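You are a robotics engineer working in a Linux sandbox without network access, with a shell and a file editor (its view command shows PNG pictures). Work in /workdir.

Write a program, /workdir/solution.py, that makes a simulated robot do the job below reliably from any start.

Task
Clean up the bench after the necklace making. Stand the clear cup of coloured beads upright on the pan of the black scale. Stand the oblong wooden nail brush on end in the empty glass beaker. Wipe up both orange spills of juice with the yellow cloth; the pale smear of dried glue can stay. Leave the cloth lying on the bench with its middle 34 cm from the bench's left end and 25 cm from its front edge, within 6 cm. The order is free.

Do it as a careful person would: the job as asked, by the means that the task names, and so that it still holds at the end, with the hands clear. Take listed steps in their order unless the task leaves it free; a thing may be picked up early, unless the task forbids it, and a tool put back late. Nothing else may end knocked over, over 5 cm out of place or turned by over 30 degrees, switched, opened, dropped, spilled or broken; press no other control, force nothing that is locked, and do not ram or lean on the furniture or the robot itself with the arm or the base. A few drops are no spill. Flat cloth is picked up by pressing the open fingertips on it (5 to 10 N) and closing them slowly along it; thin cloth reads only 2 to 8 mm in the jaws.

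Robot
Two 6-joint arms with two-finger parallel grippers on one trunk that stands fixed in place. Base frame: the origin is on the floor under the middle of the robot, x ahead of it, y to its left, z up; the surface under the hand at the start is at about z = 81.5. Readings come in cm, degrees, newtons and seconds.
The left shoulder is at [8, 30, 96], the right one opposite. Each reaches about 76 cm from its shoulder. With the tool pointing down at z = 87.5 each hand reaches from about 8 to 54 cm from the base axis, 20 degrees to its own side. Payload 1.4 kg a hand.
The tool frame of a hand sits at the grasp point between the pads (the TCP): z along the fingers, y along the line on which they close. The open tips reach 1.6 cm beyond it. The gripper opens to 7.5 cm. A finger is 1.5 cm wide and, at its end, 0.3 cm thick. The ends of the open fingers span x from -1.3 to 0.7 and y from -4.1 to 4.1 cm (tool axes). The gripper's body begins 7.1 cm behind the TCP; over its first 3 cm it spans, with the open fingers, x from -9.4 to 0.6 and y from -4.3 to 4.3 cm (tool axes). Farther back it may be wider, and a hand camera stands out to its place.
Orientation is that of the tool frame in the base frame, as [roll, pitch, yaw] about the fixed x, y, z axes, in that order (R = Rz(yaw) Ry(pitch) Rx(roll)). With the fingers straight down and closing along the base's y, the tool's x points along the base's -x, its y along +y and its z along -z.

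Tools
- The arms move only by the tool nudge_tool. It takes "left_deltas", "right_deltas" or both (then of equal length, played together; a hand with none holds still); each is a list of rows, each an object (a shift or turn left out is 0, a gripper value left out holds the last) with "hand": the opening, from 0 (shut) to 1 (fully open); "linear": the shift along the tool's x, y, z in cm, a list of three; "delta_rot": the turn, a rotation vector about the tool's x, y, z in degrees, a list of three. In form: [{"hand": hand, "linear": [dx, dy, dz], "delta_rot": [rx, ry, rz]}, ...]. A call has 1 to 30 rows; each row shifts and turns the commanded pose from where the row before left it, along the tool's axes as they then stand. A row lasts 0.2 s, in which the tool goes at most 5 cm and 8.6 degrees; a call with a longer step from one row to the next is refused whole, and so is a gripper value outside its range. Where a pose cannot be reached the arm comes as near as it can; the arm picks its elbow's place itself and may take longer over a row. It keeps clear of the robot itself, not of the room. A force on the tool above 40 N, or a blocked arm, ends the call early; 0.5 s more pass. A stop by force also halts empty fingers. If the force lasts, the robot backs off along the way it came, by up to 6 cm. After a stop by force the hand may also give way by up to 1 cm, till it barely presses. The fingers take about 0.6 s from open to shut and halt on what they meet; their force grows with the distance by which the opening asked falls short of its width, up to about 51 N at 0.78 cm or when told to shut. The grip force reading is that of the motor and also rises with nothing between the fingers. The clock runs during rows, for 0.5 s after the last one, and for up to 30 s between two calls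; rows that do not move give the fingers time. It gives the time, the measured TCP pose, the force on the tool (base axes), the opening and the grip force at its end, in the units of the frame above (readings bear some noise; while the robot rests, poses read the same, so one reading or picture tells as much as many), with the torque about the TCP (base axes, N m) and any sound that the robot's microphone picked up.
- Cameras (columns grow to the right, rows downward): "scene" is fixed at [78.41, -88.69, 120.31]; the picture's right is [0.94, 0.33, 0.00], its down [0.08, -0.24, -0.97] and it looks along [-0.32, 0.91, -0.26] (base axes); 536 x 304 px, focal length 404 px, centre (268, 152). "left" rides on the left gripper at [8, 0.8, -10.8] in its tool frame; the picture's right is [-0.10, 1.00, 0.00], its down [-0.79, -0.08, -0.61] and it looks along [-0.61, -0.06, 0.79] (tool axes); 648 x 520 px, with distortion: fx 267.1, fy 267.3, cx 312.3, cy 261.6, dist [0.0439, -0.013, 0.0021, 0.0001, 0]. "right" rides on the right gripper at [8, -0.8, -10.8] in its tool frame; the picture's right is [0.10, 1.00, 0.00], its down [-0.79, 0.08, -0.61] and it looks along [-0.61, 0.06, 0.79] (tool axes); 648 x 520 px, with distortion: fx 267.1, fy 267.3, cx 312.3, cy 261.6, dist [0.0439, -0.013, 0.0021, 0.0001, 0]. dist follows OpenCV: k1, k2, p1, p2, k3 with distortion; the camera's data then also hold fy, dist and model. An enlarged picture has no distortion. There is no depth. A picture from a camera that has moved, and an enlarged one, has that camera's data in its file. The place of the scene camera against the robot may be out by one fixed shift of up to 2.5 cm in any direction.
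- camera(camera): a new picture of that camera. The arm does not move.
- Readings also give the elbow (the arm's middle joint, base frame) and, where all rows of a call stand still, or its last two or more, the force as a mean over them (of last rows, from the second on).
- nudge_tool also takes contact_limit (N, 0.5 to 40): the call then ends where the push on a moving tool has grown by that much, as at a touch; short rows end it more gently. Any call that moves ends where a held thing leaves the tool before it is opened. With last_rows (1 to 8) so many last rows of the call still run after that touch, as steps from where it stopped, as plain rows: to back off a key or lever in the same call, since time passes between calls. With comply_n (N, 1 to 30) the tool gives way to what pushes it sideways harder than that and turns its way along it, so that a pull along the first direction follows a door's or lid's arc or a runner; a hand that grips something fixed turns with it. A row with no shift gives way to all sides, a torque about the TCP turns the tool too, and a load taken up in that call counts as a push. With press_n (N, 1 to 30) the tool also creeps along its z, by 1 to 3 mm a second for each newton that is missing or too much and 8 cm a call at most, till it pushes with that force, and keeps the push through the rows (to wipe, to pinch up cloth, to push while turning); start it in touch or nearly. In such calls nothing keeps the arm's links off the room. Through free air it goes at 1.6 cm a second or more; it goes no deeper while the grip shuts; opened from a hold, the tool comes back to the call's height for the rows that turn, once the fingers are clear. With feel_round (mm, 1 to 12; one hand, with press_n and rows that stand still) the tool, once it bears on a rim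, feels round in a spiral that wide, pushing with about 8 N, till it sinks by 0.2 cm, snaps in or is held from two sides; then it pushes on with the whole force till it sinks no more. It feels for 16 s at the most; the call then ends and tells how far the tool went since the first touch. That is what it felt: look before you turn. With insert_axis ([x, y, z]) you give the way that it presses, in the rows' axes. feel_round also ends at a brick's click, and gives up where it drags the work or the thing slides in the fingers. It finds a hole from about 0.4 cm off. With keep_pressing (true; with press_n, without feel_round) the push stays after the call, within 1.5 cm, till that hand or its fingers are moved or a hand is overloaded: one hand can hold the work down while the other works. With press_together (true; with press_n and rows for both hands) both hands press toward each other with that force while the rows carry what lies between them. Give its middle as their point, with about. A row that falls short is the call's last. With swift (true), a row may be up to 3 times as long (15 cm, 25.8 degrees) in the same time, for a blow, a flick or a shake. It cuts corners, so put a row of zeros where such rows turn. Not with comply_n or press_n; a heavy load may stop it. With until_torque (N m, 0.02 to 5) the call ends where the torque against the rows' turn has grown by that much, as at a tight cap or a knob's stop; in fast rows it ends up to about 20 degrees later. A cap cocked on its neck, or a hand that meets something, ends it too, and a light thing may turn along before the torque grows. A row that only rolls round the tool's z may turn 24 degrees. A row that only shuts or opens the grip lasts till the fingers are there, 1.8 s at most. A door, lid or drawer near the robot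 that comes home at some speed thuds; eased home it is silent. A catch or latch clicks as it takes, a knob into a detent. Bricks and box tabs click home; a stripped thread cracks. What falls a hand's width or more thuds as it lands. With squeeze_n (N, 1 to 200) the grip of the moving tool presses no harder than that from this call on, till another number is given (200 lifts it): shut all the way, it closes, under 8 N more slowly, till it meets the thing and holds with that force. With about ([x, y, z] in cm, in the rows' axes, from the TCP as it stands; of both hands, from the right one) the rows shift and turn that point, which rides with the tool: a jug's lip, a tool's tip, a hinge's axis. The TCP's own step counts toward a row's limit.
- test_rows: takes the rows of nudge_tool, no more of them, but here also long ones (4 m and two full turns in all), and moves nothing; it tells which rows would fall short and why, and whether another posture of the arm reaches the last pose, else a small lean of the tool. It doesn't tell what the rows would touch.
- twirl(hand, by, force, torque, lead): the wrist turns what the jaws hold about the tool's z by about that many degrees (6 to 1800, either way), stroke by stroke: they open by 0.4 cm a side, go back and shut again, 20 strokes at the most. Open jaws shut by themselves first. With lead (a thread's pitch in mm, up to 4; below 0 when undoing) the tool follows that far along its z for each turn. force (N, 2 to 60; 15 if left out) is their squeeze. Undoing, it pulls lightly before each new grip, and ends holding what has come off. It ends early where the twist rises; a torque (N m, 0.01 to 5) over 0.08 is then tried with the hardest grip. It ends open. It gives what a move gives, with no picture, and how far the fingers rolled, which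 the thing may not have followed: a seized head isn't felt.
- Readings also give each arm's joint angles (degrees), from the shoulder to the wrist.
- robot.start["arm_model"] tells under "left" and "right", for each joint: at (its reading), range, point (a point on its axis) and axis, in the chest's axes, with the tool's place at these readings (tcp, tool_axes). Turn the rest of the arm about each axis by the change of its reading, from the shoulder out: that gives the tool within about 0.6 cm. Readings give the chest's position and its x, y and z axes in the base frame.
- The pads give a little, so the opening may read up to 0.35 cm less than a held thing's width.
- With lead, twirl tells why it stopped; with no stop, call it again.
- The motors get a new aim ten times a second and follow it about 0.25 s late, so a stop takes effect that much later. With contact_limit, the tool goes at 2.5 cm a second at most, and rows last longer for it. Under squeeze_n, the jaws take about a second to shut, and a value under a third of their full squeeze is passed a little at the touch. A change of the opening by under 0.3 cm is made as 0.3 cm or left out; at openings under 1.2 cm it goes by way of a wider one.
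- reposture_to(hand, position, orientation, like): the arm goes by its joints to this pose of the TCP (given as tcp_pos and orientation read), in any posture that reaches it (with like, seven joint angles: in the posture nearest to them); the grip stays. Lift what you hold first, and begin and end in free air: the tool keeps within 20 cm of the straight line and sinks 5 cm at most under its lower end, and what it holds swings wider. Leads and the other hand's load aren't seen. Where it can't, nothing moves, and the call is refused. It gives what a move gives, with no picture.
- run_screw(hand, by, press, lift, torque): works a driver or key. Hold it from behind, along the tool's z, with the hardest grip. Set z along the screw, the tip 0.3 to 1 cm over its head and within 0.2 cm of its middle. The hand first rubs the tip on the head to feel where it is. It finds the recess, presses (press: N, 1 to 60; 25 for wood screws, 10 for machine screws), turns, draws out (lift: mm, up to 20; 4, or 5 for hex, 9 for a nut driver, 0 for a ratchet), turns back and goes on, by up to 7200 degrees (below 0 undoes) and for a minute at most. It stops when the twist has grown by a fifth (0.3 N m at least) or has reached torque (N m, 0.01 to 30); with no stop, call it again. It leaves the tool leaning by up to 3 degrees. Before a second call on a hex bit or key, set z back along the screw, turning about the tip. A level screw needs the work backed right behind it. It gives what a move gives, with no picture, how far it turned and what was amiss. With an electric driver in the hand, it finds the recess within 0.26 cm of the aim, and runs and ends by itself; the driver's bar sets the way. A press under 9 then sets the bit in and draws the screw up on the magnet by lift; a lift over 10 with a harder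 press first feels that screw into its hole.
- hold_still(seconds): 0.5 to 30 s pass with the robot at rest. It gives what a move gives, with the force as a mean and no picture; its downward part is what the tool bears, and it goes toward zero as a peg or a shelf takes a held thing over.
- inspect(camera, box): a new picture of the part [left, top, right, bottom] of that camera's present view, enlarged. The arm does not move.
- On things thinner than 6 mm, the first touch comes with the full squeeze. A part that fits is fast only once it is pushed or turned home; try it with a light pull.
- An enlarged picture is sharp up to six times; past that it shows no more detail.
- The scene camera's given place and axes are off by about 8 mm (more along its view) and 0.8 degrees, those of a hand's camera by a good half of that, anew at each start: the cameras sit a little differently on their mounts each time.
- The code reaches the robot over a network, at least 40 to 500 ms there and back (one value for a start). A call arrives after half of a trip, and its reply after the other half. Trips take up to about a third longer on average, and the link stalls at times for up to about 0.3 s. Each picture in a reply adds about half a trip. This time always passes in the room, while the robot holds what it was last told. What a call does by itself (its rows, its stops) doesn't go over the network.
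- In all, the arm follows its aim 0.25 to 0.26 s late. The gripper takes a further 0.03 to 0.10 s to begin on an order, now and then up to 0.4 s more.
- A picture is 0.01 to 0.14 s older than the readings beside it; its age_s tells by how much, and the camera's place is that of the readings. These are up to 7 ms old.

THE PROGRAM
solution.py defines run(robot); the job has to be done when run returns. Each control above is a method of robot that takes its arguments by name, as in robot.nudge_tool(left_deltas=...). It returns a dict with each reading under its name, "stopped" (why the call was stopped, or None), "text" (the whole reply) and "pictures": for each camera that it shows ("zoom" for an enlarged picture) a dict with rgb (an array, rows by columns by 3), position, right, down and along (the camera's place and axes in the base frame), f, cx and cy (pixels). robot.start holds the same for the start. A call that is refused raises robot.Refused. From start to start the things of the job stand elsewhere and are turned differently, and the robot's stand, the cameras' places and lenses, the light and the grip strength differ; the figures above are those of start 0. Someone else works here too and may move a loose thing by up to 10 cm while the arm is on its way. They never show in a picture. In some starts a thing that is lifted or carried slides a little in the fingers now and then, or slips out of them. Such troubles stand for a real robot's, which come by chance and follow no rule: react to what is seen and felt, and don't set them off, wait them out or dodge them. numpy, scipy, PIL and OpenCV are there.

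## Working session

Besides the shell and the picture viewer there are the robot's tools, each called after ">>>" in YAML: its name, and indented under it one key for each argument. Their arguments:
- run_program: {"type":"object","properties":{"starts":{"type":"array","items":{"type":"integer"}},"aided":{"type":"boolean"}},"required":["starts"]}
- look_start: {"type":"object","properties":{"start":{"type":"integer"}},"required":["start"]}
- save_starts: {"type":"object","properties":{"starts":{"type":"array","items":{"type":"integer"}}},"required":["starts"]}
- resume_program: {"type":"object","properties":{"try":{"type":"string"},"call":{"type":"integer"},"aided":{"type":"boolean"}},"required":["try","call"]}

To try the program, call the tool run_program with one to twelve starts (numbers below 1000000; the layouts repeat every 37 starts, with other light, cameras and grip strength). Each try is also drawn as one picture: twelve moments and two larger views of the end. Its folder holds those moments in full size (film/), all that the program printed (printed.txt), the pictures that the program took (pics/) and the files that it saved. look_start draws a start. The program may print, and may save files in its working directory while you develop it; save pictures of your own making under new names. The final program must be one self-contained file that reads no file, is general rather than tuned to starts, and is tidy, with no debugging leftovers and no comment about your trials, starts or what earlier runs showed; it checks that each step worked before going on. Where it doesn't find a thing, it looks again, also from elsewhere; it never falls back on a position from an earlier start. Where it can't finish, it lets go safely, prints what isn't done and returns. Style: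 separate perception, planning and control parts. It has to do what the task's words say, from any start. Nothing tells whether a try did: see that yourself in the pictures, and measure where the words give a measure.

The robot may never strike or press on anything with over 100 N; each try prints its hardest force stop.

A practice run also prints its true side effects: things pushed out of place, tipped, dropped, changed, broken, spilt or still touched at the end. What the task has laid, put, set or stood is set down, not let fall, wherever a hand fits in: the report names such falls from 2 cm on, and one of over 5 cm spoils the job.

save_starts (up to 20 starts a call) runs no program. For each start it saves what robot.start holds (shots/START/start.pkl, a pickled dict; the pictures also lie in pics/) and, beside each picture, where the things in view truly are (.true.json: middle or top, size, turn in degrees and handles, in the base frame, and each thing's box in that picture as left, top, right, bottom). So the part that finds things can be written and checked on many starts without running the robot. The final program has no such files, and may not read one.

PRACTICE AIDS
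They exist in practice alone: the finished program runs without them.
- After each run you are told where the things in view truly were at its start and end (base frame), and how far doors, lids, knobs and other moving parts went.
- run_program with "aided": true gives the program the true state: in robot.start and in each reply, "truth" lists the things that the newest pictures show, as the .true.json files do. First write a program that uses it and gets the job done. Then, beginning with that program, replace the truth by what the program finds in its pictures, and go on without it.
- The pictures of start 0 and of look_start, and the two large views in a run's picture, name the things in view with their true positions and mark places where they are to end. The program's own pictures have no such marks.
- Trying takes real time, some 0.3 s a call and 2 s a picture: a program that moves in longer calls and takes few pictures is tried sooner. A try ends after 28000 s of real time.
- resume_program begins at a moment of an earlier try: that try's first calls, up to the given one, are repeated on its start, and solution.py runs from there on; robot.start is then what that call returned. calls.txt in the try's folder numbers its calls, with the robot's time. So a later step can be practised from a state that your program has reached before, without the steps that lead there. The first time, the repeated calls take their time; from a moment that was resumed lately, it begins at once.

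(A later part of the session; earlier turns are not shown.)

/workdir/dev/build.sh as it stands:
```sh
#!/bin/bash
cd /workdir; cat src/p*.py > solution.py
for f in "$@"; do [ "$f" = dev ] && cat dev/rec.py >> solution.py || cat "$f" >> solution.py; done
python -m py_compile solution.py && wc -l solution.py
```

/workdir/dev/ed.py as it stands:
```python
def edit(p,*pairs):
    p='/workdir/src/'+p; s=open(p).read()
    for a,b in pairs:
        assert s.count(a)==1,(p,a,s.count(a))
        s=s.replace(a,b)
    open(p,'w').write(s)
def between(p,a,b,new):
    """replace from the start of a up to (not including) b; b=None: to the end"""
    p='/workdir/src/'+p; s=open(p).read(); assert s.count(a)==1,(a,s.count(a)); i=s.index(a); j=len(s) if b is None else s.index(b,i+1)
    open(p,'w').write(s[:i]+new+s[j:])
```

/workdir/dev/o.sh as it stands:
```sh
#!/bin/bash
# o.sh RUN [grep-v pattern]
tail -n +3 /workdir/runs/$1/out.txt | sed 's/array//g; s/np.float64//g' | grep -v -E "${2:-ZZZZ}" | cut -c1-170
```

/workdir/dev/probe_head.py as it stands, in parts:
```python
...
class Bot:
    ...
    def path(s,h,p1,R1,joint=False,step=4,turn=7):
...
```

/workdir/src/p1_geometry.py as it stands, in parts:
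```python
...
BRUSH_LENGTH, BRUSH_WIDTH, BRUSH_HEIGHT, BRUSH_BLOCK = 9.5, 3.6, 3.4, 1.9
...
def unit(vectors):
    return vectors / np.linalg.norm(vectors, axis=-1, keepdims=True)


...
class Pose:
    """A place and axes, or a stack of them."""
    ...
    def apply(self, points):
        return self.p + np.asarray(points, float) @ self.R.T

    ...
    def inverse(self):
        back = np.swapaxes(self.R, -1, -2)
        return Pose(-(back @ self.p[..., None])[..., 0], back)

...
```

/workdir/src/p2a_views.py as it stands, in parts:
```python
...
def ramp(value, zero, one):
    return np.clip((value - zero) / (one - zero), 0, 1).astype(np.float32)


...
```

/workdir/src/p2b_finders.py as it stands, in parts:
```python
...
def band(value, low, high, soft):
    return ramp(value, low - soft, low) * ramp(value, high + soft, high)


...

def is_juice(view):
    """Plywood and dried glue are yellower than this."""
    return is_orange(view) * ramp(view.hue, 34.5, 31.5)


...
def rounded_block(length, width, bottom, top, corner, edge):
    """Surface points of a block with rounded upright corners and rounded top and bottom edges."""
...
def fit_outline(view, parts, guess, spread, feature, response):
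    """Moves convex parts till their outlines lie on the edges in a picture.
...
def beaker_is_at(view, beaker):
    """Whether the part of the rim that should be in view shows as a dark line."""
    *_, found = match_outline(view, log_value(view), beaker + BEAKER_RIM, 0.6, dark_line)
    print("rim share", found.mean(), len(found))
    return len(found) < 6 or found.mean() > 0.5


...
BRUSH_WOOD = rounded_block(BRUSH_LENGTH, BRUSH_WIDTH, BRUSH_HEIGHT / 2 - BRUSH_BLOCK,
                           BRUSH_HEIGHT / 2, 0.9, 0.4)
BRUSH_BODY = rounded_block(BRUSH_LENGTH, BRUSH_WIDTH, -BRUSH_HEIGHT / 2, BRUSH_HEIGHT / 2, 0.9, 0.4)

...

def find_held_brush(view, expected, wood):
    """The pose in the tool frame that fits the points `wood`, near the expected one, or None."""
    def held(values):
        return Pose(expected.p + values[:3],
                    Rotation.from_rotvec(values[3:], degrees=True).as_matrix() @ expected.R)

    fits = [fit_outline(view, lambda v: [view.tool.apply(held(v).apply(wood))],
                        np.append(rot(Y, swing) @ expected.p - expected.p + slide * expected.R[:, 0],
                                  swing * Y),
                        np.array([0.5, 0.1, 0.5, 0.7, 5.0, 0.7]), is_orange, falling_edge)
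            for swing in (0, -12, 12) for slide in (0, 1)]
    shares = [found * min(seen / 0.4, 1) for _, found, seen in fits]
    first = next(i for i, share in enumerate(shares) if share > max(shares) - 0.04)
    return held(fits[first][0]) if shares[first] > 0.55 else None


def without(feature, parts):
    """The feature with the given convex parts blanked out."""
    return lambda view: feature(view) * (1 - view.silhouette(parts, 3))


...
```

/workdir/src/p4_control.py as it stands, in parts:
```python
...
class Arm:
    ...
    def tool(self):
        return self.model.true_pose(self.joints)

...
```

```bash
cd /workdir && cat src/p4_control.py src/p5_job.py
```

```text
# ======================================================================================
# Control: moving an arm and its hand
# ======================================================================================

FAST, CARRY, SLOW, WIPE, CREEP = 3.6, 1.8, 1.0, 0.6, 0.4   # cm in a row of 0.2 s
MOST_ROWS = 30


class Link:
    """The robot and its newest readings."""

    def __init__(self, robot):
        self.robot, self.state = robot, robot.start

    def call(self, name, **arguments):
        try:
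            reply = getattr(self.robot, name)(**arguments)
        except self.robot.Refused as refusal:
            raise Trouble(f"the robot refused a move: {refusal}") from refusal
        if "time" in reply:
            self.state = reply
        return reply


def paced(model, path, speed):
    """Postures along a path, one for each row, starting and stopping softly."""
    poses = model.read_pose(path)
    turns = Rotation.from_matrix(poses.R)
    effort = np.maximum(np.linalg.norm(np.diff(poses.p, axis=0), axis=1) / speed,
                        np.degrees((turns[:-1].inv() * turns[1:]).magnitude()) / min(4 * speed, 7.5))
    run = np.append(0, np.cumsum(effort + 1e-6))
    count = int(np.ceil(run[-1])) + 2
    shares = np.minimum(np.minimum(np.arange(count), np.arange(count)[::-1]) / 3 + 1 / 3, 1)
    marks = np.append(0, np.cumsum(shares)) * run[-1] / shares.sum()
    return np.stack([np.interp(marks, run, joint) for joint in path.T], axis=1)


@dataclass
class Load:
    """A thing in the hand."""

    name: str
    points: np.ndarray   # its surface, in its own frame
    held: Pose           # its pose in the tool frame
    home: Pose           # its pose before it was lifted
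    width: float         # the opening that it gave
    release: float       # the opening that lets it go


class Arm:
    """Moves one arm by true poses. Rows are relative, so each move starts from the readings."""

    def __init__(self, link, side):
        self.link, self.side = link, side
        self.model = ArmModel(side, link.state)
        self.load = None

    def reading(self, name):
        return self.link.state[f"{self.side}_{name}"]

    @property
    def joints(self):
        return np.delete(self.reading("joint angles"), 2)

    @property
    def tool(self):
        return self.model.true_pose(self.joints)

    @property
    def opening(self):
        return self.reading("gripper_width")

    @property
    def carried(self):
        """The points of the load in the tool frame."""
        return self.load and self.load.held.apply(self.load.points)

    def has_load(self):
        return self.load is not None and self.opening > 0.45 * self.load.width

    def play(self, rows, **options):
        for first in range(0, len(rows), MOST_ROWS):
            reply = self.link.call("nudge_tool", **options,
                                   **{f"{self.side}_deltas": rows[first:first + MOST_ROWS]})
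            if reply["stopped"] or any("out of reach" in key for key in reply):
                raise Trouble(f"the {self.side} arm stopped: {reply['stopped'] or 'out of reach'}")
            if self.load is not None and not self.has_load():
                raise Trouble(f"the {self.load.name} has left the fingers")

    def follow(self, legs, speed):
        """Goes along legs of joint postures, the first of which begins where the arm is."""
        rows = []
        for leg in legs:
            if not np.isfinite(leg).all() or self.model.slack(leg[-1]) < -1:
                raise Trouble(f"the {self.side} arm cannot reach there")
            poses = self.model.read_pose(paced(self.model, leg, speed))
            rows += [{"linear": poses[i].local(poses.p[i + 1]).tolist(),
                      "delta_rot": poses[i].turn_to(poses[i + 1]).tolist()}
                     for i in range(len(poses.p) - 1)]
        self.play(rows)

    def travel(self, goal, obstacles, speed=FAST):
        """Goes to a posture or pose by a route that keeps clear of the obstacles."""
        q = self.model.joints_for(goal) if isinstance(goal, Pose) else goal
        if self.model.slack(q) < 0:
            raise Trouble(f"the {self.side} arm cannot reach there")
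        if np.abs(q - self.joints).max() > 1.5:
            self.follow(plan_route(self.model, self.joints, q, self.opening, obstacles, self.carried), speed)

    def carry(self, goal, obstacles):
        """Takes the load to a pose, level and low. All but the cup may go another way if need be."""
        legs = plan_level_route(self.model, self.tool, goal, self.opening, obstacles, self.carried)
        if legs is not None:
            self.follow(legs, SLOW)
        elif self.load.name != "cup":
            self.travel(goal, obstacles, CARRY)
        else:
            raise Trouble("no free way for the cup")

    def glide(self, *poses, speed=SLOW):
        """Goes through the poses in straight lines, without a stop."""
        lines = [straight_line(self.model, a, b) for a, b in zip([self.tool, *poses], poses)]
        self.follow([np.concatenate(lines)], speed)

    def settle(self, pose, speed=SLOW, within=0.2):
        """Goes straight to a pose and takes out what the soft joints leave of the way."""
        for _ in range(4):
            tool = self.tool
            miss = np.linalg.norm(pose.p - tool.p)
            if miss < within and np.linalg.norm(tool.turn_to(pose)) < 1.2:
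                return
            self.glide(pose, speed=speed)
        if np.linalg.norm(pose.p - self.tool.p) > 1.0:
            raise Trouble(f"something holds the {self.side} hand back")

    def rise(self, height):
        """Lifts the hand as far as it can, leaning it outward or drawing it in to keep it in reach."""
        tool = self.tool
        inward = unit((self.model.base - tool.p) * [1, 1, 0])
        for share, lean, back in zip(*choices((1, 0.7, 0.4), (0, 8, 16, 24), (0, 3))):
            pose = Pose(tool.p + share * height * Z + back * inward,
                        rot(np.cross(Z, inward), lean) @ tool.R)
            if self.model.slack(self.model.joints_for(pose)) > 2:
                self.glide(pose, speed=CARRY)
                return

    def jaw_rows(self, width, steps):
        widths = np.linspace(self.opening, width, steps + 1)[1:]
        return [{"hand": float(np.clip(w / FULL_OPENING, 0, 1))} for w in widths] + [{}, {}]

    def open(self, width, steps=1):
        self.load = None
        if abs(width - self.opening) > 0.3:
            self.play(self.jaw_rows(width, steps))

    def grip(self, force):
        self.play(self.jaw_rows(0, 1), squeeze_n=force)

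    def pinch(self):
        """Presses the open fingertips on the cloth just under them and draws them together."""
        self.play([{}] * 8, press_n=7)
        self.play(self.jaw_rows(0, 12), press_n=7, squeeze_n=50)

    def look(self):
        picture = self.link.call("camera", camera=self.side)["pictures"][self.side]
        return View(picture, self.model, self.joints, self.opening)


# ======================================================================================
# The job
# ======================================================================================

PARKED = np.array([-50, 5, 89, 84, 90, -30.0])
SURVEY = np.array([PARKED, [-15, 0, 94, 84, 90, 0], [20, 0, 94, 84, 90, 0], [50, 5, 89, 84, 90, 20],
                   [45, 22, 66, 76, 90, 0], [10, 20, 70, 80, 90, 0], [-12, 25, 65, 80, 90, 0],
                   [-28, 20, 70, 80, 90, 30]])
SURVEY_SWINGS = (0, 12, -12)   # each new survey looks from other places than the last
ATTEMPTS = 6
SEARCH_REACH = 16.0
HOVER = 1.5                    # a thing is held this high before it is set down


class Moved(Trouble):
    """A thing was found in a new place, so the step needs a new plan."""


class Job:
    def __init__(self, robot):
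        link = Link(robot)
        self.arms = {side: Arm(link, side) for side in SIDES}
        self.models = [arm.model for arm in self.arms.values()]
        self.eyes = {}
        self.tries = Counter()
        self.scene = Scene()

    def unfinished(self):
        """What is still to do, in order, each with the step that does it."""
        scene = self.scene
        steps = [("the cup is not on the scale", scene.cup_is_on_pan(), self.cup_to_scale),
                 ("the brush is not in the beaker", scene.brush_in_beaker, self.brush_to_beaker),
                 ("the juice is not wiped up", scene.juice_is_gone(), self.wipe),
                 ("the cloth is not in its place", scene.cloth_is_in_place(), self.lay_cloth)]
        return {name: step for name, done, step in steps if not done}

    def next_step(self):
        return next((step for step in self.unfinished().values() if self.tries[step] < ATTEMPTS), None)

    def attempt(self, step):
        """Runs a step. Returns whether the scene is still known well enough to go on."""
        self.tries[step] += 1
        try:
            step()
        except Moved as news:
            print(f"Planning anew: {news}.")
        except (Trouble, ValueError) as trouble:
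            print(f"Looking again: {trouble}.")
            if not isinstance(trouble, Trouble): import traceback; print(traceback.format_exc()[-600:])
            return False
        return True

    def work(self):
        """Does what is unfinished, with a new survey after each failure and one at the end."""
        while any(self.attempt(self.survey) for _ in SURVEY_SWINGS) and self.next_step():
            while self.next_step() and self.attempt(self.next_step()):
                pass

    # ---- moving about

    def use(self, side):
        """The arm of this side, with the other one out of its way."""
        self.arms[SIDES[side == SIDES[0]]].travel(PARKED, self.scene.obstacles())
        return self.arms[side]

    def withdraw(self):
        """Puts back what a hand still holds, lifts both hands clear and swings them aside."""
        for arm in self.arms.values():
            if arm.has_load():
                self.hover(arm, arm.load.home)
                self.set_down(arm)
            elif arm.opening < 3:
                arm.open(3)
            if clearance(arm.model, arm.joints[None], arm.opening, [ANYTHING_ON_BENCH]).min() < 2:
                arm.rise(9)
            arm.travel(PARKED, [ANYTHING_ON_BENCH, *self.scene.obstacles()])
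            arm.open(FULL_OPENING)

    # ---- looking

    def tour(self, arm):
        """Pictures of the bench from high above. The first ones also calibrate the arm."""
        views, swing = [], SURVEY_SWINGS[(self.tries[self.survey] - 1) % len(SURVEY_SWINGS)]
        for posture in SURVEY + swing * np.eye(6)[0]:
            arm.travel(posture, [ANYTHING_ON_BENCH])
            views.append(arm.look())
        arm.travel(PARKED, [ANYTHING_ON_BENCH])
        if arm.side not in self.eyes:
            for calibrate in (calibrate_joints, calibrate_mount, calibrate_colour):
                calibrate(arm.model, views)
            self.eyes[arm.side] = views[0]
            print(arm.side, arm.model.offset, arm.model.camera_shift, arm.model.grey)
        return views

    def survey(self):
        self.withdraw()
        self.perceive([view for arm in self.arms.values() for view in self.tour(arm)])

    def perceive(self, views):
        """Finds everything on the bench. What is not seen keeps its last known place."""
        scene = self.scene
        if scene.corner is None:
            scene.corner = find_bench(views, Grid((8, -70), (85, 85), 0.4))
        if scene.corner is None:
            raise Trouble("the bench's edges were not seen")
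        front, left, _ = scene.corner
        grid = Grid((front - 1, -62), (82, left + 1), CLOTH_CELL)
        for name in ("scale", "cup", "beaker", "cloth"):
            self.seek(name, views, grid)
        scene.brush_in_beaker = scene.beaker is not None and shows_wood_in(views, scene.beaker)
        scene.brush = None if scene.brush_in_beaker else find_brush(views, grid)
        scene.stamp = find_stamp(views, Grid((front, -32), (70, left), 0.3), scene.brush_parts()) or scene.stamp
        if scene.spills is None:
            scene.spills = find_spills(views, Grid((front, -62), (58, left), CLOTH_CELL),
                                       scene.brush_parts() + scene.stamp_parts())
        scene.bare = cKDTree(grid.points(0)[top_view(views, is_bench, grid, BENCH_Z)[0] > 0.6][:, :2])
        print("survey: in beaker", scene.brush_in_beaker, "brush", scene.brush and (scene.brush.p, round(float(bearing(scene.brush.R[:, 0]))), scene.brush.R[:, 2]), "stamp", scene.stamp and scene.stamp.p)

    def find_standing_cup(self, views, grid):
        """The cup's foot, on the scale or on the bench."""
        scale = self.scene.scale
        if scale is not None:
            cup = find_cup(views, grid, BENCH_Z + SCALE_HEIGHT)
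            if cup is not None and (np.abs(scale.local(cup)[:2]) < [SCALE_LENGTH / 2, SCALE_WIDTH / 2]).all():
                return cup
        return find_cup(views, grid)

    def seek(self, name, views, grid):
        """Whether the pictures show a thing; if so, the scene takes its new place."""
        finder = {"scale": find_scale, "cup": self.find_standing_cup, "brush": find_brush, "cloth": find_cloth,
                  "beaker": lambda views, grid: find_beaker(views, grid, self.scene.cup)}[name]
        found = finder(views, grid)
        if found is not None:
            setattr(self.scene, name, found)
        print(name, "not seen" if found is None else self.place_of(name), len(views))
        return found is not None

    def place_of(self, name):
        thing = getattr(self.scene, name)
        if thing is None:
            raise Trouble(f"the {name} was not found")
        return thing.p if isinstance(thing, Pose) else np.reshape(thing, (-1, 3)).mean(axis=0)

    def spot(self, name, view):
        """Finds a thing round its last known place in one picture. Returns how far it has moved."""
        before = self.place_of(name)
        if not self.seek(name, [view], Grid.around(before, SEARCH_REACH, 0.2)):
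            raise Trouble(f"the {name} is out of sight")
        return level_distance(self.place_of(name), before)

    def look_down_on(self, points):
        side, pose = plan_look(self.eyes.values(), points, self.scene.obstacles())
        arm = self.use(side)
        arm.open(FULL_OPENING)
        arm.travel(pose, self.scene.obstacles())
        return arm.look()

    # ---- taking and setting down

    def close_in(self, arm, name, plan):
        """Brings the open hand to a grasp, looking at the thing on the way and following it."""
        grasp = plan.pick
        arm.open(plan.opening)
        arm.travel(standoff(grasp, APPROACH), self.scene.obstacles())
        for back in (APPROACH, APPROACH / 2):
            arm.settle(standoff(grasp, back), within=0.4)
            moved = self.spot(name, arm.look())
            axes = grasp.times(plan.held).R
            if name == "brush":
                ends = level_brush(self.scene.brush, [0, 1]).R
                axes = ends[np.argmax(ends[:, :, 0] @ axes[:, 0])]
            seen = Pose(self.place_of(name), axes).times(plan.held.inverse())
            if moved > 2.0 or np.linalg.norm(grasp.turn_to(seen)) > 12:
                arm.glide(standoff(grasp, APPROACH))
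                raise Moved(f"the {name} has moved")
            grasp = seen
        arm.settle(grasp)
        return grasp

    def take(self, name, plan, points, force, widths):
        """Grips a thing and checks by the opening that it is between the fingers."""
        arm = self.use(plan.side)
        home = self.close_in(arm, name, plan).times(plan.held)
        arm.grip(force)
        print(name, "grip", arm.opening, arm.reading("grasp_force"))
        if not widths[0] < arm.opening < widths[1]:
            arm.open(plan.opening)
            raise Trouble(f"the fingers did not shut on the {name}")
        arm.load = Load(name, points, plan.held, home, arm.opening, min(plan.opening, arm.opening + 2))
        return arm

    def hover(self, arm, place):
        """Carries the load to just above a pose."""
        goal = place.times(arm.load.held.inverse()).shifted(HOVER * Z)
        arm.carry(goal, self.scene.obstacles(arm.load.name))
        arm.settle(goal, within=0.3)

    def set_down(self, arm):
        """Lowers the hovering load till it bears on what is under it, lets go and draws back."""
        arm.glide(arm.tool.shifted(-(HOVER + 0.5) * Z), speed=CREEP)
        print("down", arm.tool.times(arm.load.held).p, arm.reading("wrist_force"))
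        arm.open(arm.load.release, steps=4)
        arm.glide(standoff(arm.tool, APPROACH))

    # ---- the cup

    def cup_to_scale(self):
        scene = self.scene
        self.place_of("cup"), self.place_of("scale")
        plan = plan_cup(self.models, scene)
        arm = self.take("cup", plan, CUP_POINTS, 15, (0.15, 1.2))
        place = plan.place.times(plan.held)
        self.hover(arm, place)
        view = arm.look()
        foot = view.tool.times(plan.held).p
        seen = find_cup([view], Grid.around(foot, 8, 0.2), foot[2])
        print("held cup", foot, seen, arm.opening)
        if seen is None or level_distance(seen, foot) > 2.5:
            raise Trouble("the cup does not hang in the hand as it should")
        if not scale_is_at(view, scene.scale):
            raise Trouble("the scale is not under the cup")
        self.set_down(arm)
        scene.cup = place.p
        self.spot("cup", arm.look())
        if not scene.cup_is_on_pan():
            raise Trouble("the cup is not on the pan")

    # ---- the brush

    def take_brush(self, plan):
        return self.take("brush", plan, BRUSH_POINTS, 50, (BRUSH_WIDTH - 1.2, BRUSH_WIDTH + 0.6))

    def turn_brush(self):
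        """Lays the brush down anew, so that it can be taken by one end."""
        plan = plan_brush_turn(self.models, self.scene)
        arm = self.take_brush(plan)
        place = plan.place.times(plan.held)
        self.hover(arm, place)
        self.set_down(arm)
        self.scene.brush = place
        self.spot("brush", arm.look())

    def brush_to_beaker(self):
        scene = self.scene
        self.place_of("brush"), self.place_of("beaker")
        plan = plan_brush(self.models, scene)
        if plan is None:
            self.turn_brush()
            plan = plan_brush(self.models, scene)
        if plan is None:
            raise Moved("the brush still lies awkwardly")
        arm = self.take_brush(plan)
        wood = arm.load.home.local(scene.brush.apply(BRUSH_WOOD))
        arm.look()
        arm.glide(arm.tool.shifted(4 * Z))
        self.check_brush(arm, wood)
        self.lower_into_beaker(arm, self.bring_over_beaker(arm, wood))
        scene.brush = None
        scene.brush_in_beaker = shows_wood_in([arm.look()], scene.beaker)
        if not scene.brush_in_beaker:
            raise Trouble("the brush does not show in the beaker")

    def check_brush(self, arm, wood):
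        """Measures how the brush sits in the hand now. Returns the picture, with the brush blanked."""
        view = arm.look()
        seen = find_held_brush(view, arm.load.held, wood)
        print("held brush", arm.opening, seen and (seen.p, arm.load.held.turn_to(seen)))
        if seen is None:
            raise Trouble("the brush does not sit in the hand as it should")
        arm.load.held = seen
        view.hide(view.tool.apply(seen.apply(BRUSH_BODY)))
        return view

    def bring_over_beaker(self, arm, wood):
        """Carries the brush till it hangs over the beaker's middle. Returns the pose to lower it to."""
        scene, load = self.scene, arm.load
        for _ in range(ATTEMPTS):
            yaw, lean, score = plan_insertion(arm.model, scene, load.held)
            print("insertion", round(yaw), lean, round(score, 2))
            if score < -0.4:
                raise Trouble("the beaker is out of this hand's reach")
            surroundings = Prism(upright(scene.beaker), scene.beaker[2], BEAKER_RADIUS + 10)
            arm.travel(peek_at_beaker(arm.model, scene.beaker, yaw, lean, load.held),
                       scene.obstacles("brush") + [surroundings], CARRY)
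            held = load.held
            moved = self.spot("beaker", self.check_brush(arm, wood))
            if moved > 1.5 or np.linalg.norm(held.turn_to(load.held)) > 8:
                continue
            held = load.held
            place = hanging_in_beaker(scene.beaker, yaw, lean, held)
            arm.glide(hover_over_beaker(place, held, BRUSH_LENGTH + 1.5), speed=CARRY)
            arm.settle(hover_over_beaker(place, held))
            view = self.check_brush(arm, wood)
            lower_ends = [pose.apply(-BRUSH_LENGTH / 2 * X) for pose in (held, load.held)]
            if beaker_is_at(view, scene.beaker) and np.linalg.norm(np.subtract(*lower_ends)) < 0.4:
                load.held = held
                return place
        raise Trouble("the brush does not come to rest over the beaker")

    def lower_into_beaker(self, arm, place):
        held = arm.load.held
        try:
            for height in (BRUSH_LENGTH - 3.5, 1.5):
                arm.settle(hover_over_beaker(place, held, height), within=0.3)
                arm.look()
            arm.glide(place, speed=CREEP)
        except Trouble:
            if arm.has_load():
                arm.glide(hover_over_beaker(place, held, BRUSH_LENGTH + 2))
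            raise
        print("brush down", arm.tool.p - place.p, arm.tool.times(held).p)
        arm.open(BRUSH_RELEASE)
        arm.glide(arm.tool.backed(3).shifted(Z), arm.tool.backed(8).shifted(5 * Z))

    # ---- the cloth

    def inspect_cloth(self):
        """Finds where the cloth lies and what is left of the juice."""
        scene = self.scene
        middle = self.place_of("cloth")
        views = [self.look_down_on(np.concatenate([scene.cloth[::40], middle + circle(15, count=24)]))]
        if scene.spills is not None:
            margin = np.concatenate([scene.spills[::20] + step for step in circle(4, count=4)])
            if views[0].sees(margin).min() < 0.5:
                views.append(self.look_down_on(margin))
        if not self.seek("cloth", views, Grid.around(middle, SEARCH_REACH + 14, CLOTH_CELL)):
            raise Trouble("the cloth is out of sight")
        if scene.spills is not None:
            view = views[-1]
            low = np.maximum(scene.spills.min(axis=0) - 10, [scene.corner[0] + 1, -np.inf, 0])
            grid = Grid(low, scene.spills.max(axis=0) + 8, JUICE_CELL)
            cloth = find_cloth([view], Grid.around(middle, SEARCH_REACH + 14, CLOTH_CELL))
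            for part in scene.brush_parts() + scene.stamp_parts() + scene.cup_parts():
                view.hide(part)
            scene.juice = find_juice(view, grid, scene.cloth if cloth is None else cloth,
                                     scene.spills if scene.juice is None else scene.juice)
            print("juice", round(len(scene.juice) * JUICE_CELL ** 2, 2), scene.juice.mean(0) if len(scene.juice) else "", "cloth area", round(len(scene.cloth) * .09))

    def drag_cloth(self, way):
        """Pinches the cloth at the first point of a way, takes it along the rest and lets go."""
        scene = self.scene
        side, (pinch, *poses) = plan_drag(self.models, scene, way)
        print("drag", side, [(p.p.round(0), round(float(bearing(p.R[:, 1]) - 90)), round(np.degrees(np.arccos(-p.R[2, 2])))) for p in (pinch, poses[len(poses) // 2], poses[-1])])
        arm = self.use(side)
        arm.open(PINCH_OPENING)
        arm.travel(standoff(pinch, APPROACH), scene.obstacles())
        arm.settle(standoff(pinch, APPROACH / 2), within=0.6)
        view = arm.look()
        around = way[0] + circle(2.0, count=12)
        if sample(is_cloth(view), view.project(around))[view.sees(around) > 0.5].mean() < 0.7:
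            arm.glide(standoff(pinch, APPROACH))
            self.inspect_cloth()
            raise Moved("the cloth is not under the fingers")
        arm.settle(pinch.shifted(0.8 * Z), within=0.4)
        arm.pinch()
        print("pinched", arm.opening, arm.tool.p - pinch.p)
        if arm.opening < 0.12:
            raise Trouble("the fingers did not catch the cloth")
        arm.load = Load("cloth", np.zeros((0, 3)), upright([0, 0, 0]), pinch.shifted(Z), arm.opening, PINCH_OPENING)
        arm.settle(pinch.shifted(1.2 * Z), within=0.5)
        arm.glide(*poses, speed=WIPE)
        print("dragged", arm.opening, arm.tool.p - poses[-1].p)
        arm.open(PINCH_OPENING)
        arm.glide(standoff(poses[-1], APPROACH))
        scene.cloth = scene.cloth + (scene.cloth_goal() - self.place_of("cloth"))
        self.inspect_cloth()

    def wipe(self):
        self.place_of("spills")
        if self.scene.juice is None:
            self.inspect_cloth()
        if not self.scene.juice_is_gone():
            self.drag_cloth(wiping_way(self.scene))

    def lay_cloth(self):
        self.place_of("cloth")
        self.drag_cloth(laying_way(self.scene))


def run(robot):
    job = Job(robot)
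    job.work()
    for name in job.unfinished():
        print(f"Not done: {name}.")
```

```bash
cd /workdir && cat dev/dbg10.py dev/heldset.py dev/ed.py dev/rec.py dev/sum.py dev/load.py dev/t_nocloth.py; ls runs | tail -20; nproc
```

```text
from heldset import *
S=parts(); S.print=lambda *a:None; R=S.Rotation
sets=[collect(S,os.path.basename(r)) for r in sorted(glob.glob('/workdir/runs/017_*'))]
def strict(v): return S.band(v.hue,16,32,5)*S.ramp(v.saturation,0.25,0.45)*S.ramp(v.value,0.08,0.2)
for fname,feat in (('orange',S.is_orange),('strict',strict)):
 for corner,edge in ((.9,.4),(1.15,.4),(1.3,.4),(1.3,.3),(1.45,.4)):
  W=S.rounded_block(9.5,3.6,-.2,1.7,corner,edge); E=[]
  for vs in sets:
    g=S.end_grasp(25.)
    for v in vs:
        def held(x): return S.Pose(g.p+x[:3],g.R@R.from_rotvec(x[3:],degrees=True).as_matrix()).inverse()
        r=S.fit_outline(v,lambda x:[v.tool.apply(held(x).apply(W))],np.zeros(6),np.array([.5,.1,.5,.7,5,.7]),feat,S.falling_edge); h=held(r[0])
        low=v.tool.times(h).apply([-4.75,0,0])-(v.true_c+4.75*v.true_d)
        E.append([np.degrees(np.arctan2(-h.R[2,0],-h.R[0,0]))-v.true_pitch,*h.inverse().p[[0,2]],r[1],v.tool.R[2,2]>-.6])
  E=np.array(E); print(fname,corner,edge,'level',E[E[:,-1]==0].mean(0)[:-1],E[E[:,-1]==0].std(0)[:-2],'hanging',E[E[:,-1]==1].mean(0)[:-1],E[E[:,-1]==1].std(0)[:-2])
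"""collects the pictures with a held brush (end grasp) from aided runs"""
import sys,warnings; sys.path.insert(0,'/workdir/dev'); warnings.simplefilter('ignore')
from load import *
def collect(S,run):
    L=load(run); M,V=calibrated(S,run); out=[]
    for v in sorted(V['left']+V['right'],key=lambda v:v.call):
        T={t['name']:t for t in L[v.call][2].get('truth',[])}
        v.truth=T
        if 3<v.opening<3.7 and 'nail brush' in T:
            t=T['nail brush']; c=np.array(t['centre'])
            if np.linalg.norm(v.tool.local(c))>2.5:
                down=v.tool.R@[np.cos(.5),0,np.sin(.5)]
                cands=[S.rot(S.Z,t['yaw']+a)@S.rot(S.Y,b*t['tilt'])@S.X for a in (0,180) for b in (1,-1)]
                d=max([x for x in cands if t['tilt']<4 or x[2]<0],key=lambda x:x@down-(x[2]>0)*.5); dl=v.tool.R.T@d
                v.true_pitch=np.degrees(np.arctan2(dl[2],dl[0])); v.true_c=c; v.true_d=d; out.append(v)
    return out
if __name__=='__main__':
    S=parts(); S.print=lambda *a:None
    for run in sys.argv[1:]:
        exp=None
        for v in collect(S,run):
            if exp is None: exp=S.end_grasp(float(v.true_pitch)).inverse()
            h=S.find_held_brush(v,exp,S.BRUSH_WOOD)
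            if h is None: print(v.call,None); continue
            exp=h; e=v.tool.times(h)
            print(run[4:],v.side[0],v.call,'tilt %3.0f'%np.degrees(np.arccos(-v.tool.R[2,2])),'pitch true %.1f est %.1f'%(v.true_pitch,np.degrees(np.arctan2(-h.R[2,0],-h.R[0,0]))),'est-true',e.p-v.true_c,'tcp in brush',h.inverse().p, v.model.offset[3].round(1))
def edit(p,*pairs):
    p='/workdir/src/'+p; s=open(p).read()
    for a,b in pairs:
        assert s.count(a)==1,(p,a,s.count(a))
        s=s.replace(a,b)
    open(p,'w').write(s)
def between(p,a,b,new):
    """replace from the start of a up to (not including) b; b=None: to the end"""
    p='/workdir/src/'+p; s=open(p).read(); assert s.count(a)==1,(a,s.count(a)); i=s.index(a); j=len(s) if b is None else s.index(b,i+1)
    open(p,'w').write(s[:i]+new+s[j:])


# ---- development recorder
import pickle as _pk, sys as _sys, time as _tm, traceback as _tb
_run = run
class _Rec:
    def __init__(s, robot):
        s._r = robot; s.start = robot.start; s.Refused = robot.Refused; s._f = open('rec.pkl', 'wb'); s._n = 0; s._put('start', {}, robot.start)
    def _put(s, name, kw, r):
        r = dict(r)
        r['pictures'] = {c: {**p, 'rgb': cv2.imencode('.png', p['rgb'])[1]} for c, p in r.get('pictures', {}).items()}
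        _pk.dump((name, kw, r), s._f); s._f.flush()
        if 'time' in r: _Out.t = r['time']
        _Out.n = s._n; s._n += 1
    def __getattr__(s, name):
        def f(**kw):
            r = getattr(s._r, name)(**kw); s._put(name, kw, r); return r
        return f
class _Out:
    t = 0; n = 0
    def __init__(s): s.f = open('out.txt', 'w', buffering=1); s.new = True
    def write(s, x):
        if s.new: s.f.write(f'[{_Out.n} {_Out.t:.0f}s] ')
        s.f.write(x); s.new = x.endswith('\n')
    def flush(s): pass
def run(robot):
    old = _sys.stdout; _sys.stdout = _Out(); t0 = _tm.time()
    np.set_printoptions(suppress=True, precision=2, linewidth=200)
    try: _run(_Rec(robot))
    except Exception: print(_tb.format_exc()); raise
    finally:
        print('real', round(_tm.time() - t0), 'cpu', round(_tm.process_time())); _sys.stdout = old
"""sum.py NNN : compact log of each run of a batch"""
import sys,glob,re,os
for d in sorted(glob.glob(f'/workdir/runs/{sys.argv[1]}_start*'),key=os.path.getmtime):
    L=open(d+'/out.txt').read().replace('array','').replace('np.float64','').splitlines(); out=[]
    for l in L:
        m=re.match(r'\[(\d+) (\d+)s\] (.*)',l)
        if not m: continue
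        c,t,x=m.groups(); x=re.sub(r'[\[\]()]','',x); x=re.sub(r'\s+',' ',x)
        if re.search(r'Looking again|Planning anew|Not done|Error|not seen|Traceback',x): out.append(f'\n   !{c} {x[:110]}\n    ')
        elif x.startswith('cup grip'): out.append('cg'+x[8:]+';')
        elif x.startswith('rim share'): out.append('rim '+x.split()[2][:4]+';')
        elif x.startswith('wood in'): out.append('wood '+x.split()[3][:4]+';')
        elif x.startswith('brush down'): out.append('bz '+x.split()[-1]+';')
        elif x.startswith('down'): out.append('dn F'+x.split()[-1]+';')
        elif x.startswith('pinched'): out.append('pinch '+x.split()[1]+';')
        elif x.startswith('dragged'): out.append('drag '+x.split()[1]+';')
        elif x.startswith('juice'): out.append('J '+x.split()[1]+' A'+x.split()[-1]+';')
        elif x.startswith('real'): out.append(f'END {t}s '+x)
    print(os.path.basename(d),' '.join(out).replace('\n     \n','\n'))
import pickle, cv2, numpy as np, sys, os, glob
sys.path.insert(0,'/workdir/dev')
def load(run,limit=10**9):
    out=[]
    with open(f'/workdir/runs/{run}/rec.pkl','rb') as f:
        while len(out)<limit:
            try: name,kw,r=pickle.load(f)
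            except EOFError: break
            for p in r.get('pictures',{}).values(): p['rgb']=cv2.imdecode(p['rgb'],1)
            out.append((name,kw,r))
    return out
def parts(*names):
    g={'__name__':'sol'}
    import types
    m=types.ModuleType('sol'); sys.modules['sol']=m
    for f in sorted(glob.glob('/workdir/src/p*.py')):
        if not names or any(n in f for n in names): exec(compile(open(f).read(),f,'exec'),m.__dict__)
    return m
import json
np.set_printoptions(suppress=True,precision=2,linewidth=200)
STARTS=[0,1,2,3,5,10,11,12,16,17,23,32]
def truth(n):
    d={}
    for f in glob.glob(f'/workdir/shots/{n%37}/pics/*.true.json'):
        d.update({t['name']:t for t in json.load(open(f))['things']})
    return d
def shift(n):
    c=truth(n)['cleaning cloth']['centre']; return np.array([c[0]-56.2,c[1]-5.8,0])
def views_of(S,run,start_pics=False,limit=10**9):
    L=load(run,limit); st=L[0][2]; M={s:S.ArmModel(s,st) for s in S.SIDES}; V={s:[] for s in S.SIDES}; last=st
    for i,(n,k,r) in enumerate(L):
        if 'time' in r: last=r
        for c,p in r.get('pictures',{}).items():
            if c in M and (i or start_pics):
                v=S.View(p,M[c],np.delete(last[c+'_joint angles'],2),last[c+'_gripper_width']); v.call=i; v.side=c; v.state=last; V[c].append(v)
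    return M,V
def calibrated(S,run,**k):
    M,V=views_of(S,run,**k)
    for s in S.SIDES:
        sv=V[s][:nsurvey(run)]
        S.calibrate_joints(M[s],sv); S.calibrate_mount(M[s],sv); S.calibrate_colour(M[s],sv)
        for v in V[s]: v.relocate()
    return M,V
def nsurvey(run): return 5 if run[:3]=='009' else 6 if int(run[:3])<16 else 8


_unf = Job.unfinished
Job.unfinished = lambda self: {k: v for k, v in _unf(self).items() if "cloth" not in k and "juice" not in k}
012_start0
013_start0
014_start0
014_start32
015_start23
015_start27
015_start32
015_start4
016_start1
016_start10
016_start22
016_start27
016_start32
016_start4
017_start43
017_start44
017_start45
017_start46
017_start50
017_start51
2
```

```bash
cd /workdir && python - <<'E'
import sys; sys.path.insert(0,'dev')
from ed import *
edit('p2b_finders.py',
("""                           BRUSH_HEIGHT / 2, 0.9, 0.4)
BRUSH_BODY = rounded_block(BRUSH_LENGTH, BRUSH_WIDTH, -BRUSH_HEIGHT / 2, BRUSH_HEIGHT / 2, 0.9, 0.4)""",
"""                           BRUSH_HEIGHT / 2, 1.3, 0.4)
BRUSH_BODY = rounded_block(BRUSH_LENGTH, BRUSH_WIDTH, -BRUSH_HEIGHT / 2, BRUSH_HEIGHT / 2, 1.3, 0.4)"""),
('''def is_juice(view):''','''def is_wood(view):
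    """For close views, where pale bristles show beside the wood."""
    return band(view.hue, 16, 32, 5) * ramp(view.saturation, 0.25, 0.45) * ramp(view.value, 0.08, 0.2)


def is_juice(view):'''),
("found.mean() > 0.5\n","found.mean() > 0.42\n"))
between('p2b_finders.py','def find_held_brush','def without(','''def find_held_brush(view, expected, wood):
    """The pose in the tool frame that fits the points `wood`, near the expected one, or None."""
    grasp = expected.inverse()

    def held(values):
        return Pose(grasp.p + values[:3],
                    grasp.R @ Rotation.from_rotvec(values[3:], degrees=True).as_matrix()).inverse()

    upward = grasp.R @ unit(view.tool.R[2] * [1, 0, 1])
    fits = [fit_outline(view, lambda v: [view.tool.apply(held(v).apply(wood))],
                        np.append(slide * upward, swing * Y),
                        np.array([0.5, 0.1, 0.5, 0.7, 5.0, 0.7]), is_wood, falling_edge)
            for swing in (0, 12, -12) for slide in (0, 1, 2)]
    shares = [found * min(seen / 0.4, 1) for _, found, seen in fits]
    first = next(i for i, share in enumerate(shares) if share > max(shares) - 0.06)
    return held(fits[first][0]) if shares[first] > 0.55 else None


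''')
E
python dev/heldset.py 017_start43 017_start44 017_start45 017_start46 017_start50 017_start51; dev/o.sh 016_start27 | grep -i "held\|brush" | cut -c1-170
```

```text
start43 l 63 tilt  25 pitch true 25.3 est 24.7 est-true [-0.03  0.54 -0.04] tcp in brush [3.36 0.06 0.82] 3.4
start43 l 65 tilt  26 pitch true 27.8 est 25.8 est-true [0.02 0.52 0.01] tcp in brush [ 3.38 -0.03  0.79] 3.4
start43 l 68 tilt  41 pitch true 23.9 est 25.2 est-true [ 0.94 -0.08  0.42] tcp in brush [3.43 0.03 0.96] 3.4
start43 l 72 tilt  60 pitch true 23.8 est 25.9 est-true [ 1.   -0.25  0.61] tcp in brush [3.56 0.07 0.94] 3.4
start43 l 75 tilt  60 pitch true 23.8 est 26.1 est-true [ 1.11 -0.11  0.56] tcp in brush [3.57 0.04 0.87] 3.4
start43 l 77 tilt  59 pitch true 24.5 est 24.0 est-true [ 1.04 -0.21  0.55] tcp in brush [3.45 0.03 1.01] 3.4
start44 l 76 tilt  25 pitch true 25.0 est 24.7 est-true [-0.08 -0.08  0.06] tcp in brush [3.47 0.03 0.77] -2.2
start44 l 78 tilt  25 pitch true 27.1 est 25.6 est-true [-0.01 -0.04  0.09] tcp in brush [3.48 0.02 0.78] -2.2
start44 l 81 tilt  44 pitch true 23.6 est 24.3 est-true [ 0.45 -0.27  0.77] tcp in brush [3.52 0.   0.92] -2.2
start44 l 84 tilt  61 pitch true 23.5 est 26.3 est-true [ 0.42 -0.32  0.91] tcp in brush [3.53 0.03 0.83] -2.2
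start44 l 87 tilt  60 pitch true 23.6 est 25.1 est-true [ 0.39 -0.4   0.84] tcp in brush [ 3.56 -0.01  0.88] -2.2
start44 l 89 tilt  60 pitch true 23.7 est 22.4 est-true [ 0.39 -0.39  0.84] tcp in brush [3.5  0.01 0.98] -2.2
start45 l 77 tilt  25 pitch true 24.8 est 25.8 est-true [-0.13 -0.16 -0.14] tcp in brush [3.75 0.14 0.82] -0.8
start45 l 79 tilt  25 pitch true 25.7 est 24.9 est-true [-0.2  -0.18 -0.22] tcp in brush [3.74 0.1  0.98] -0.8
start45 l 82 tilt  46 pitch true 23.9 est 24.3 est-true [ 0.38 -0.26  0.57] tcp in brush [3.75 0.11 1.1 ] -0.8
start45 l 85 tilt  60 pitch true 24.6 est 25.1 est-true [ 0.16 -0.47  0.91] tcp in brush [3.84 0.11 1.1 ] -0.8
start45 l 88 tilt  61 pitch true 23.9 est 25.0 est-true [ 0.24 -0.46  0.77] tcp in brush [3.84 0.03 1.05] -0.8
start45 l 90 tilt  60 pitch true 24.5 est 24.2 est-true [ 0.14 -0.44  0.79] tcp in brush [ 3.71 -0.01  1.04] -0.8
start46 l 63 tilt  25 pitch true 25.2 est 25.9 est-true [ 0.13 -0.13  0.03] tcp in brush [ 3.44 -0.04  0.5 ] 0.8
start46 l 65 tilt  25 pitch true 26.1 est 26.5 est-true [ 0.14 -0.05  0.02] tcp in brush [ 3.44 -0.08  0.53] 0.8
start46 l 68 tilt  43 pitch true 29.2 est 29.1 est-true [ 0.34 -0.33  0.64] tcp in brush [ 3.53 -0.06  0.74] 0.8
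start46 l 72 tilt  57 pitch true 29.0 est 31.0 est-true [ 0.42 -0.27  0.92] tcp in brush [ 3.5  -0.07  0.57] 0.8
start46 l 75 tilt  57 pitch true 28.2 est 30.3 est-true [ 0.31 -0.35  0.82] tcp in brush [3.61 0.   0.57] 0.8
start46 l 77 tilt  57 pitch true 28.4 est 27.6 est-true [ 0.35 -0.49  0.83] tcp in brush [ 3.52 -0.07  0.79] 0.8
start50 l 62 tilt  25 pitch true 25.3 est 27.2 est-true [-0.1   0.06 -0.07] tcp in brush [ 3.34 -0.02  0.77] 1.8
start50 l 64 tilt  26 pitch true 26.7 est 27.8 est-true [-0.12 -0.07 -0.1 ] tcp in brush [3.4  0.03 0.83] 1.8
start50 l 67 tilt  42 pitch true 24.1 est 26.7 est-true [ 0.08 -0.56  0.83] tcp in brush [3.44 0.06 1.  ] 1.8
start50 l 70 tilt  56 pitch true 23.9 est 26.5 est-true [-0.03 -0.63  1.36] tcp in brush [3.48 0.1  1.01] 1.8
start50 l 73 tilt  57 pitch true 23.5 est 26.6 est-true [-0.12 -0.61  1.32] tcp in brush [3.47 0.02 0.95] 1.8
start50 l 76 tilt  57 pitch true 23.5 est 25.0 est-true [-0.05 -0.71  1.31] tcp in brush [3.46 0.08 0.98] 1.8
start51 l 78 tilt  25 pitch true 25.1 est 27.0 est-true [0.2  0.39 0.06] tcp in brush [ 3.63 -0.02  0.58] -0.9
start51 l 80 tilt  25 pitch true 26.9 est 27.1 est-true [0.28 0.42 0.07] tcp in brush [3.64 0.   0.7 ] -0.9
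start51 l 83 tilt  44 pitch true 24.5 est 24.6 est-true [1.24 0.55 0.41] tcp in brush [ 3.63 -0.01  0.88] -0.9
start51 l 86 tilt  59 pitch true 24.9 est 24.8 est-true [1.22 0.32 0.71] tcp in brush [3.7  0.04 0.96] -0.9
start51 l 89 tilt  59 pitch true 24.8 est 26.0 est-true [1.44 0.41 0.57] tcp in brush [ 3.64 -0.02  0.83] -0.9
start51 l 91 tilt  59 pitch true 24.6 est 23.1 est-true [1.32 0.3  0.54] tcp in brush [ 3.64 -0.04  0.96] -0.9
[36 49s] survey: in beaker False brush (([46.  , 26.17, 83.2 ]), 128, ([0., 0., 1.])) stamp [53.4 29.8 81.5]
[47 76s] held cup [ 60.77 -23.41  84.53] [ 61.31 -22.77  84.53] 0.43
[56 97s] brush [45.97 26.08 83.2 ] 1
[59 100s] brush [45.95 26.01 83.2 ] 1
[61 104s] brush grip 3.54 52.9
[66 116s] brush [46.05 26.32 83.2 ] 1
[70 125s] brush [46.07 26.55 83.2 ] 1
[73 129s] brush [46.   26.63 83.2 ] 1
[75 133s] brush grip 3.51 53.5
[77 136s] held brush 3.39 (([1.67, 0.06, 4.1 ]), ([ -0.17, -12.84,  -0.11]))
[80 146s] held brush 3.39 (([1.63, 0.07, 4.37]), ([-0.13,  1.02,  0.33]))
[83 149s] held brush 3.39 (([1.55, 0.04, 4.43]), ([-0.03,  0.62, -0.47]))
[89 157s] Looking again: the left arm stopped: stopped in row 7 (left hand): the held thing left the tool; the commanded pose is now the measured one.
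[129 212s] survey: in beaker True brush None stamp [53.4 29.8 81.5]
```

```bash
cd /workdir && python dev/survtest.py 016_start1 016_start10 017_start43 017_start45 2>&1 | tail -8 | cut -c1-200; dev/build.sh dev
```

```text
016_start1    corner 1.0 scale 0.5 cup 0.9 beaker 0.9 brush 0.8 stamp 1.0 cloth 1.0 spills 0.8 36
016_start10   corner 0.4 scale 1.1 cup 0.5 beaker 0.5 brush 0.5 stamp 0.4 cloth 0.2 spills 0.4 38
017_start43   corner 0.6 scale 0.5 cup 0.3 beaker 0.3 brush 1.0 stamp 0.6 cloth 0.3 spills 0.3 37
017_start45   corner 0.3 scale 0.7 cup 0.3 beaker 0.1 brush 0.5 stamp 0.4 cloth 0.3 spills 0.2 37
1862 solution.py
```

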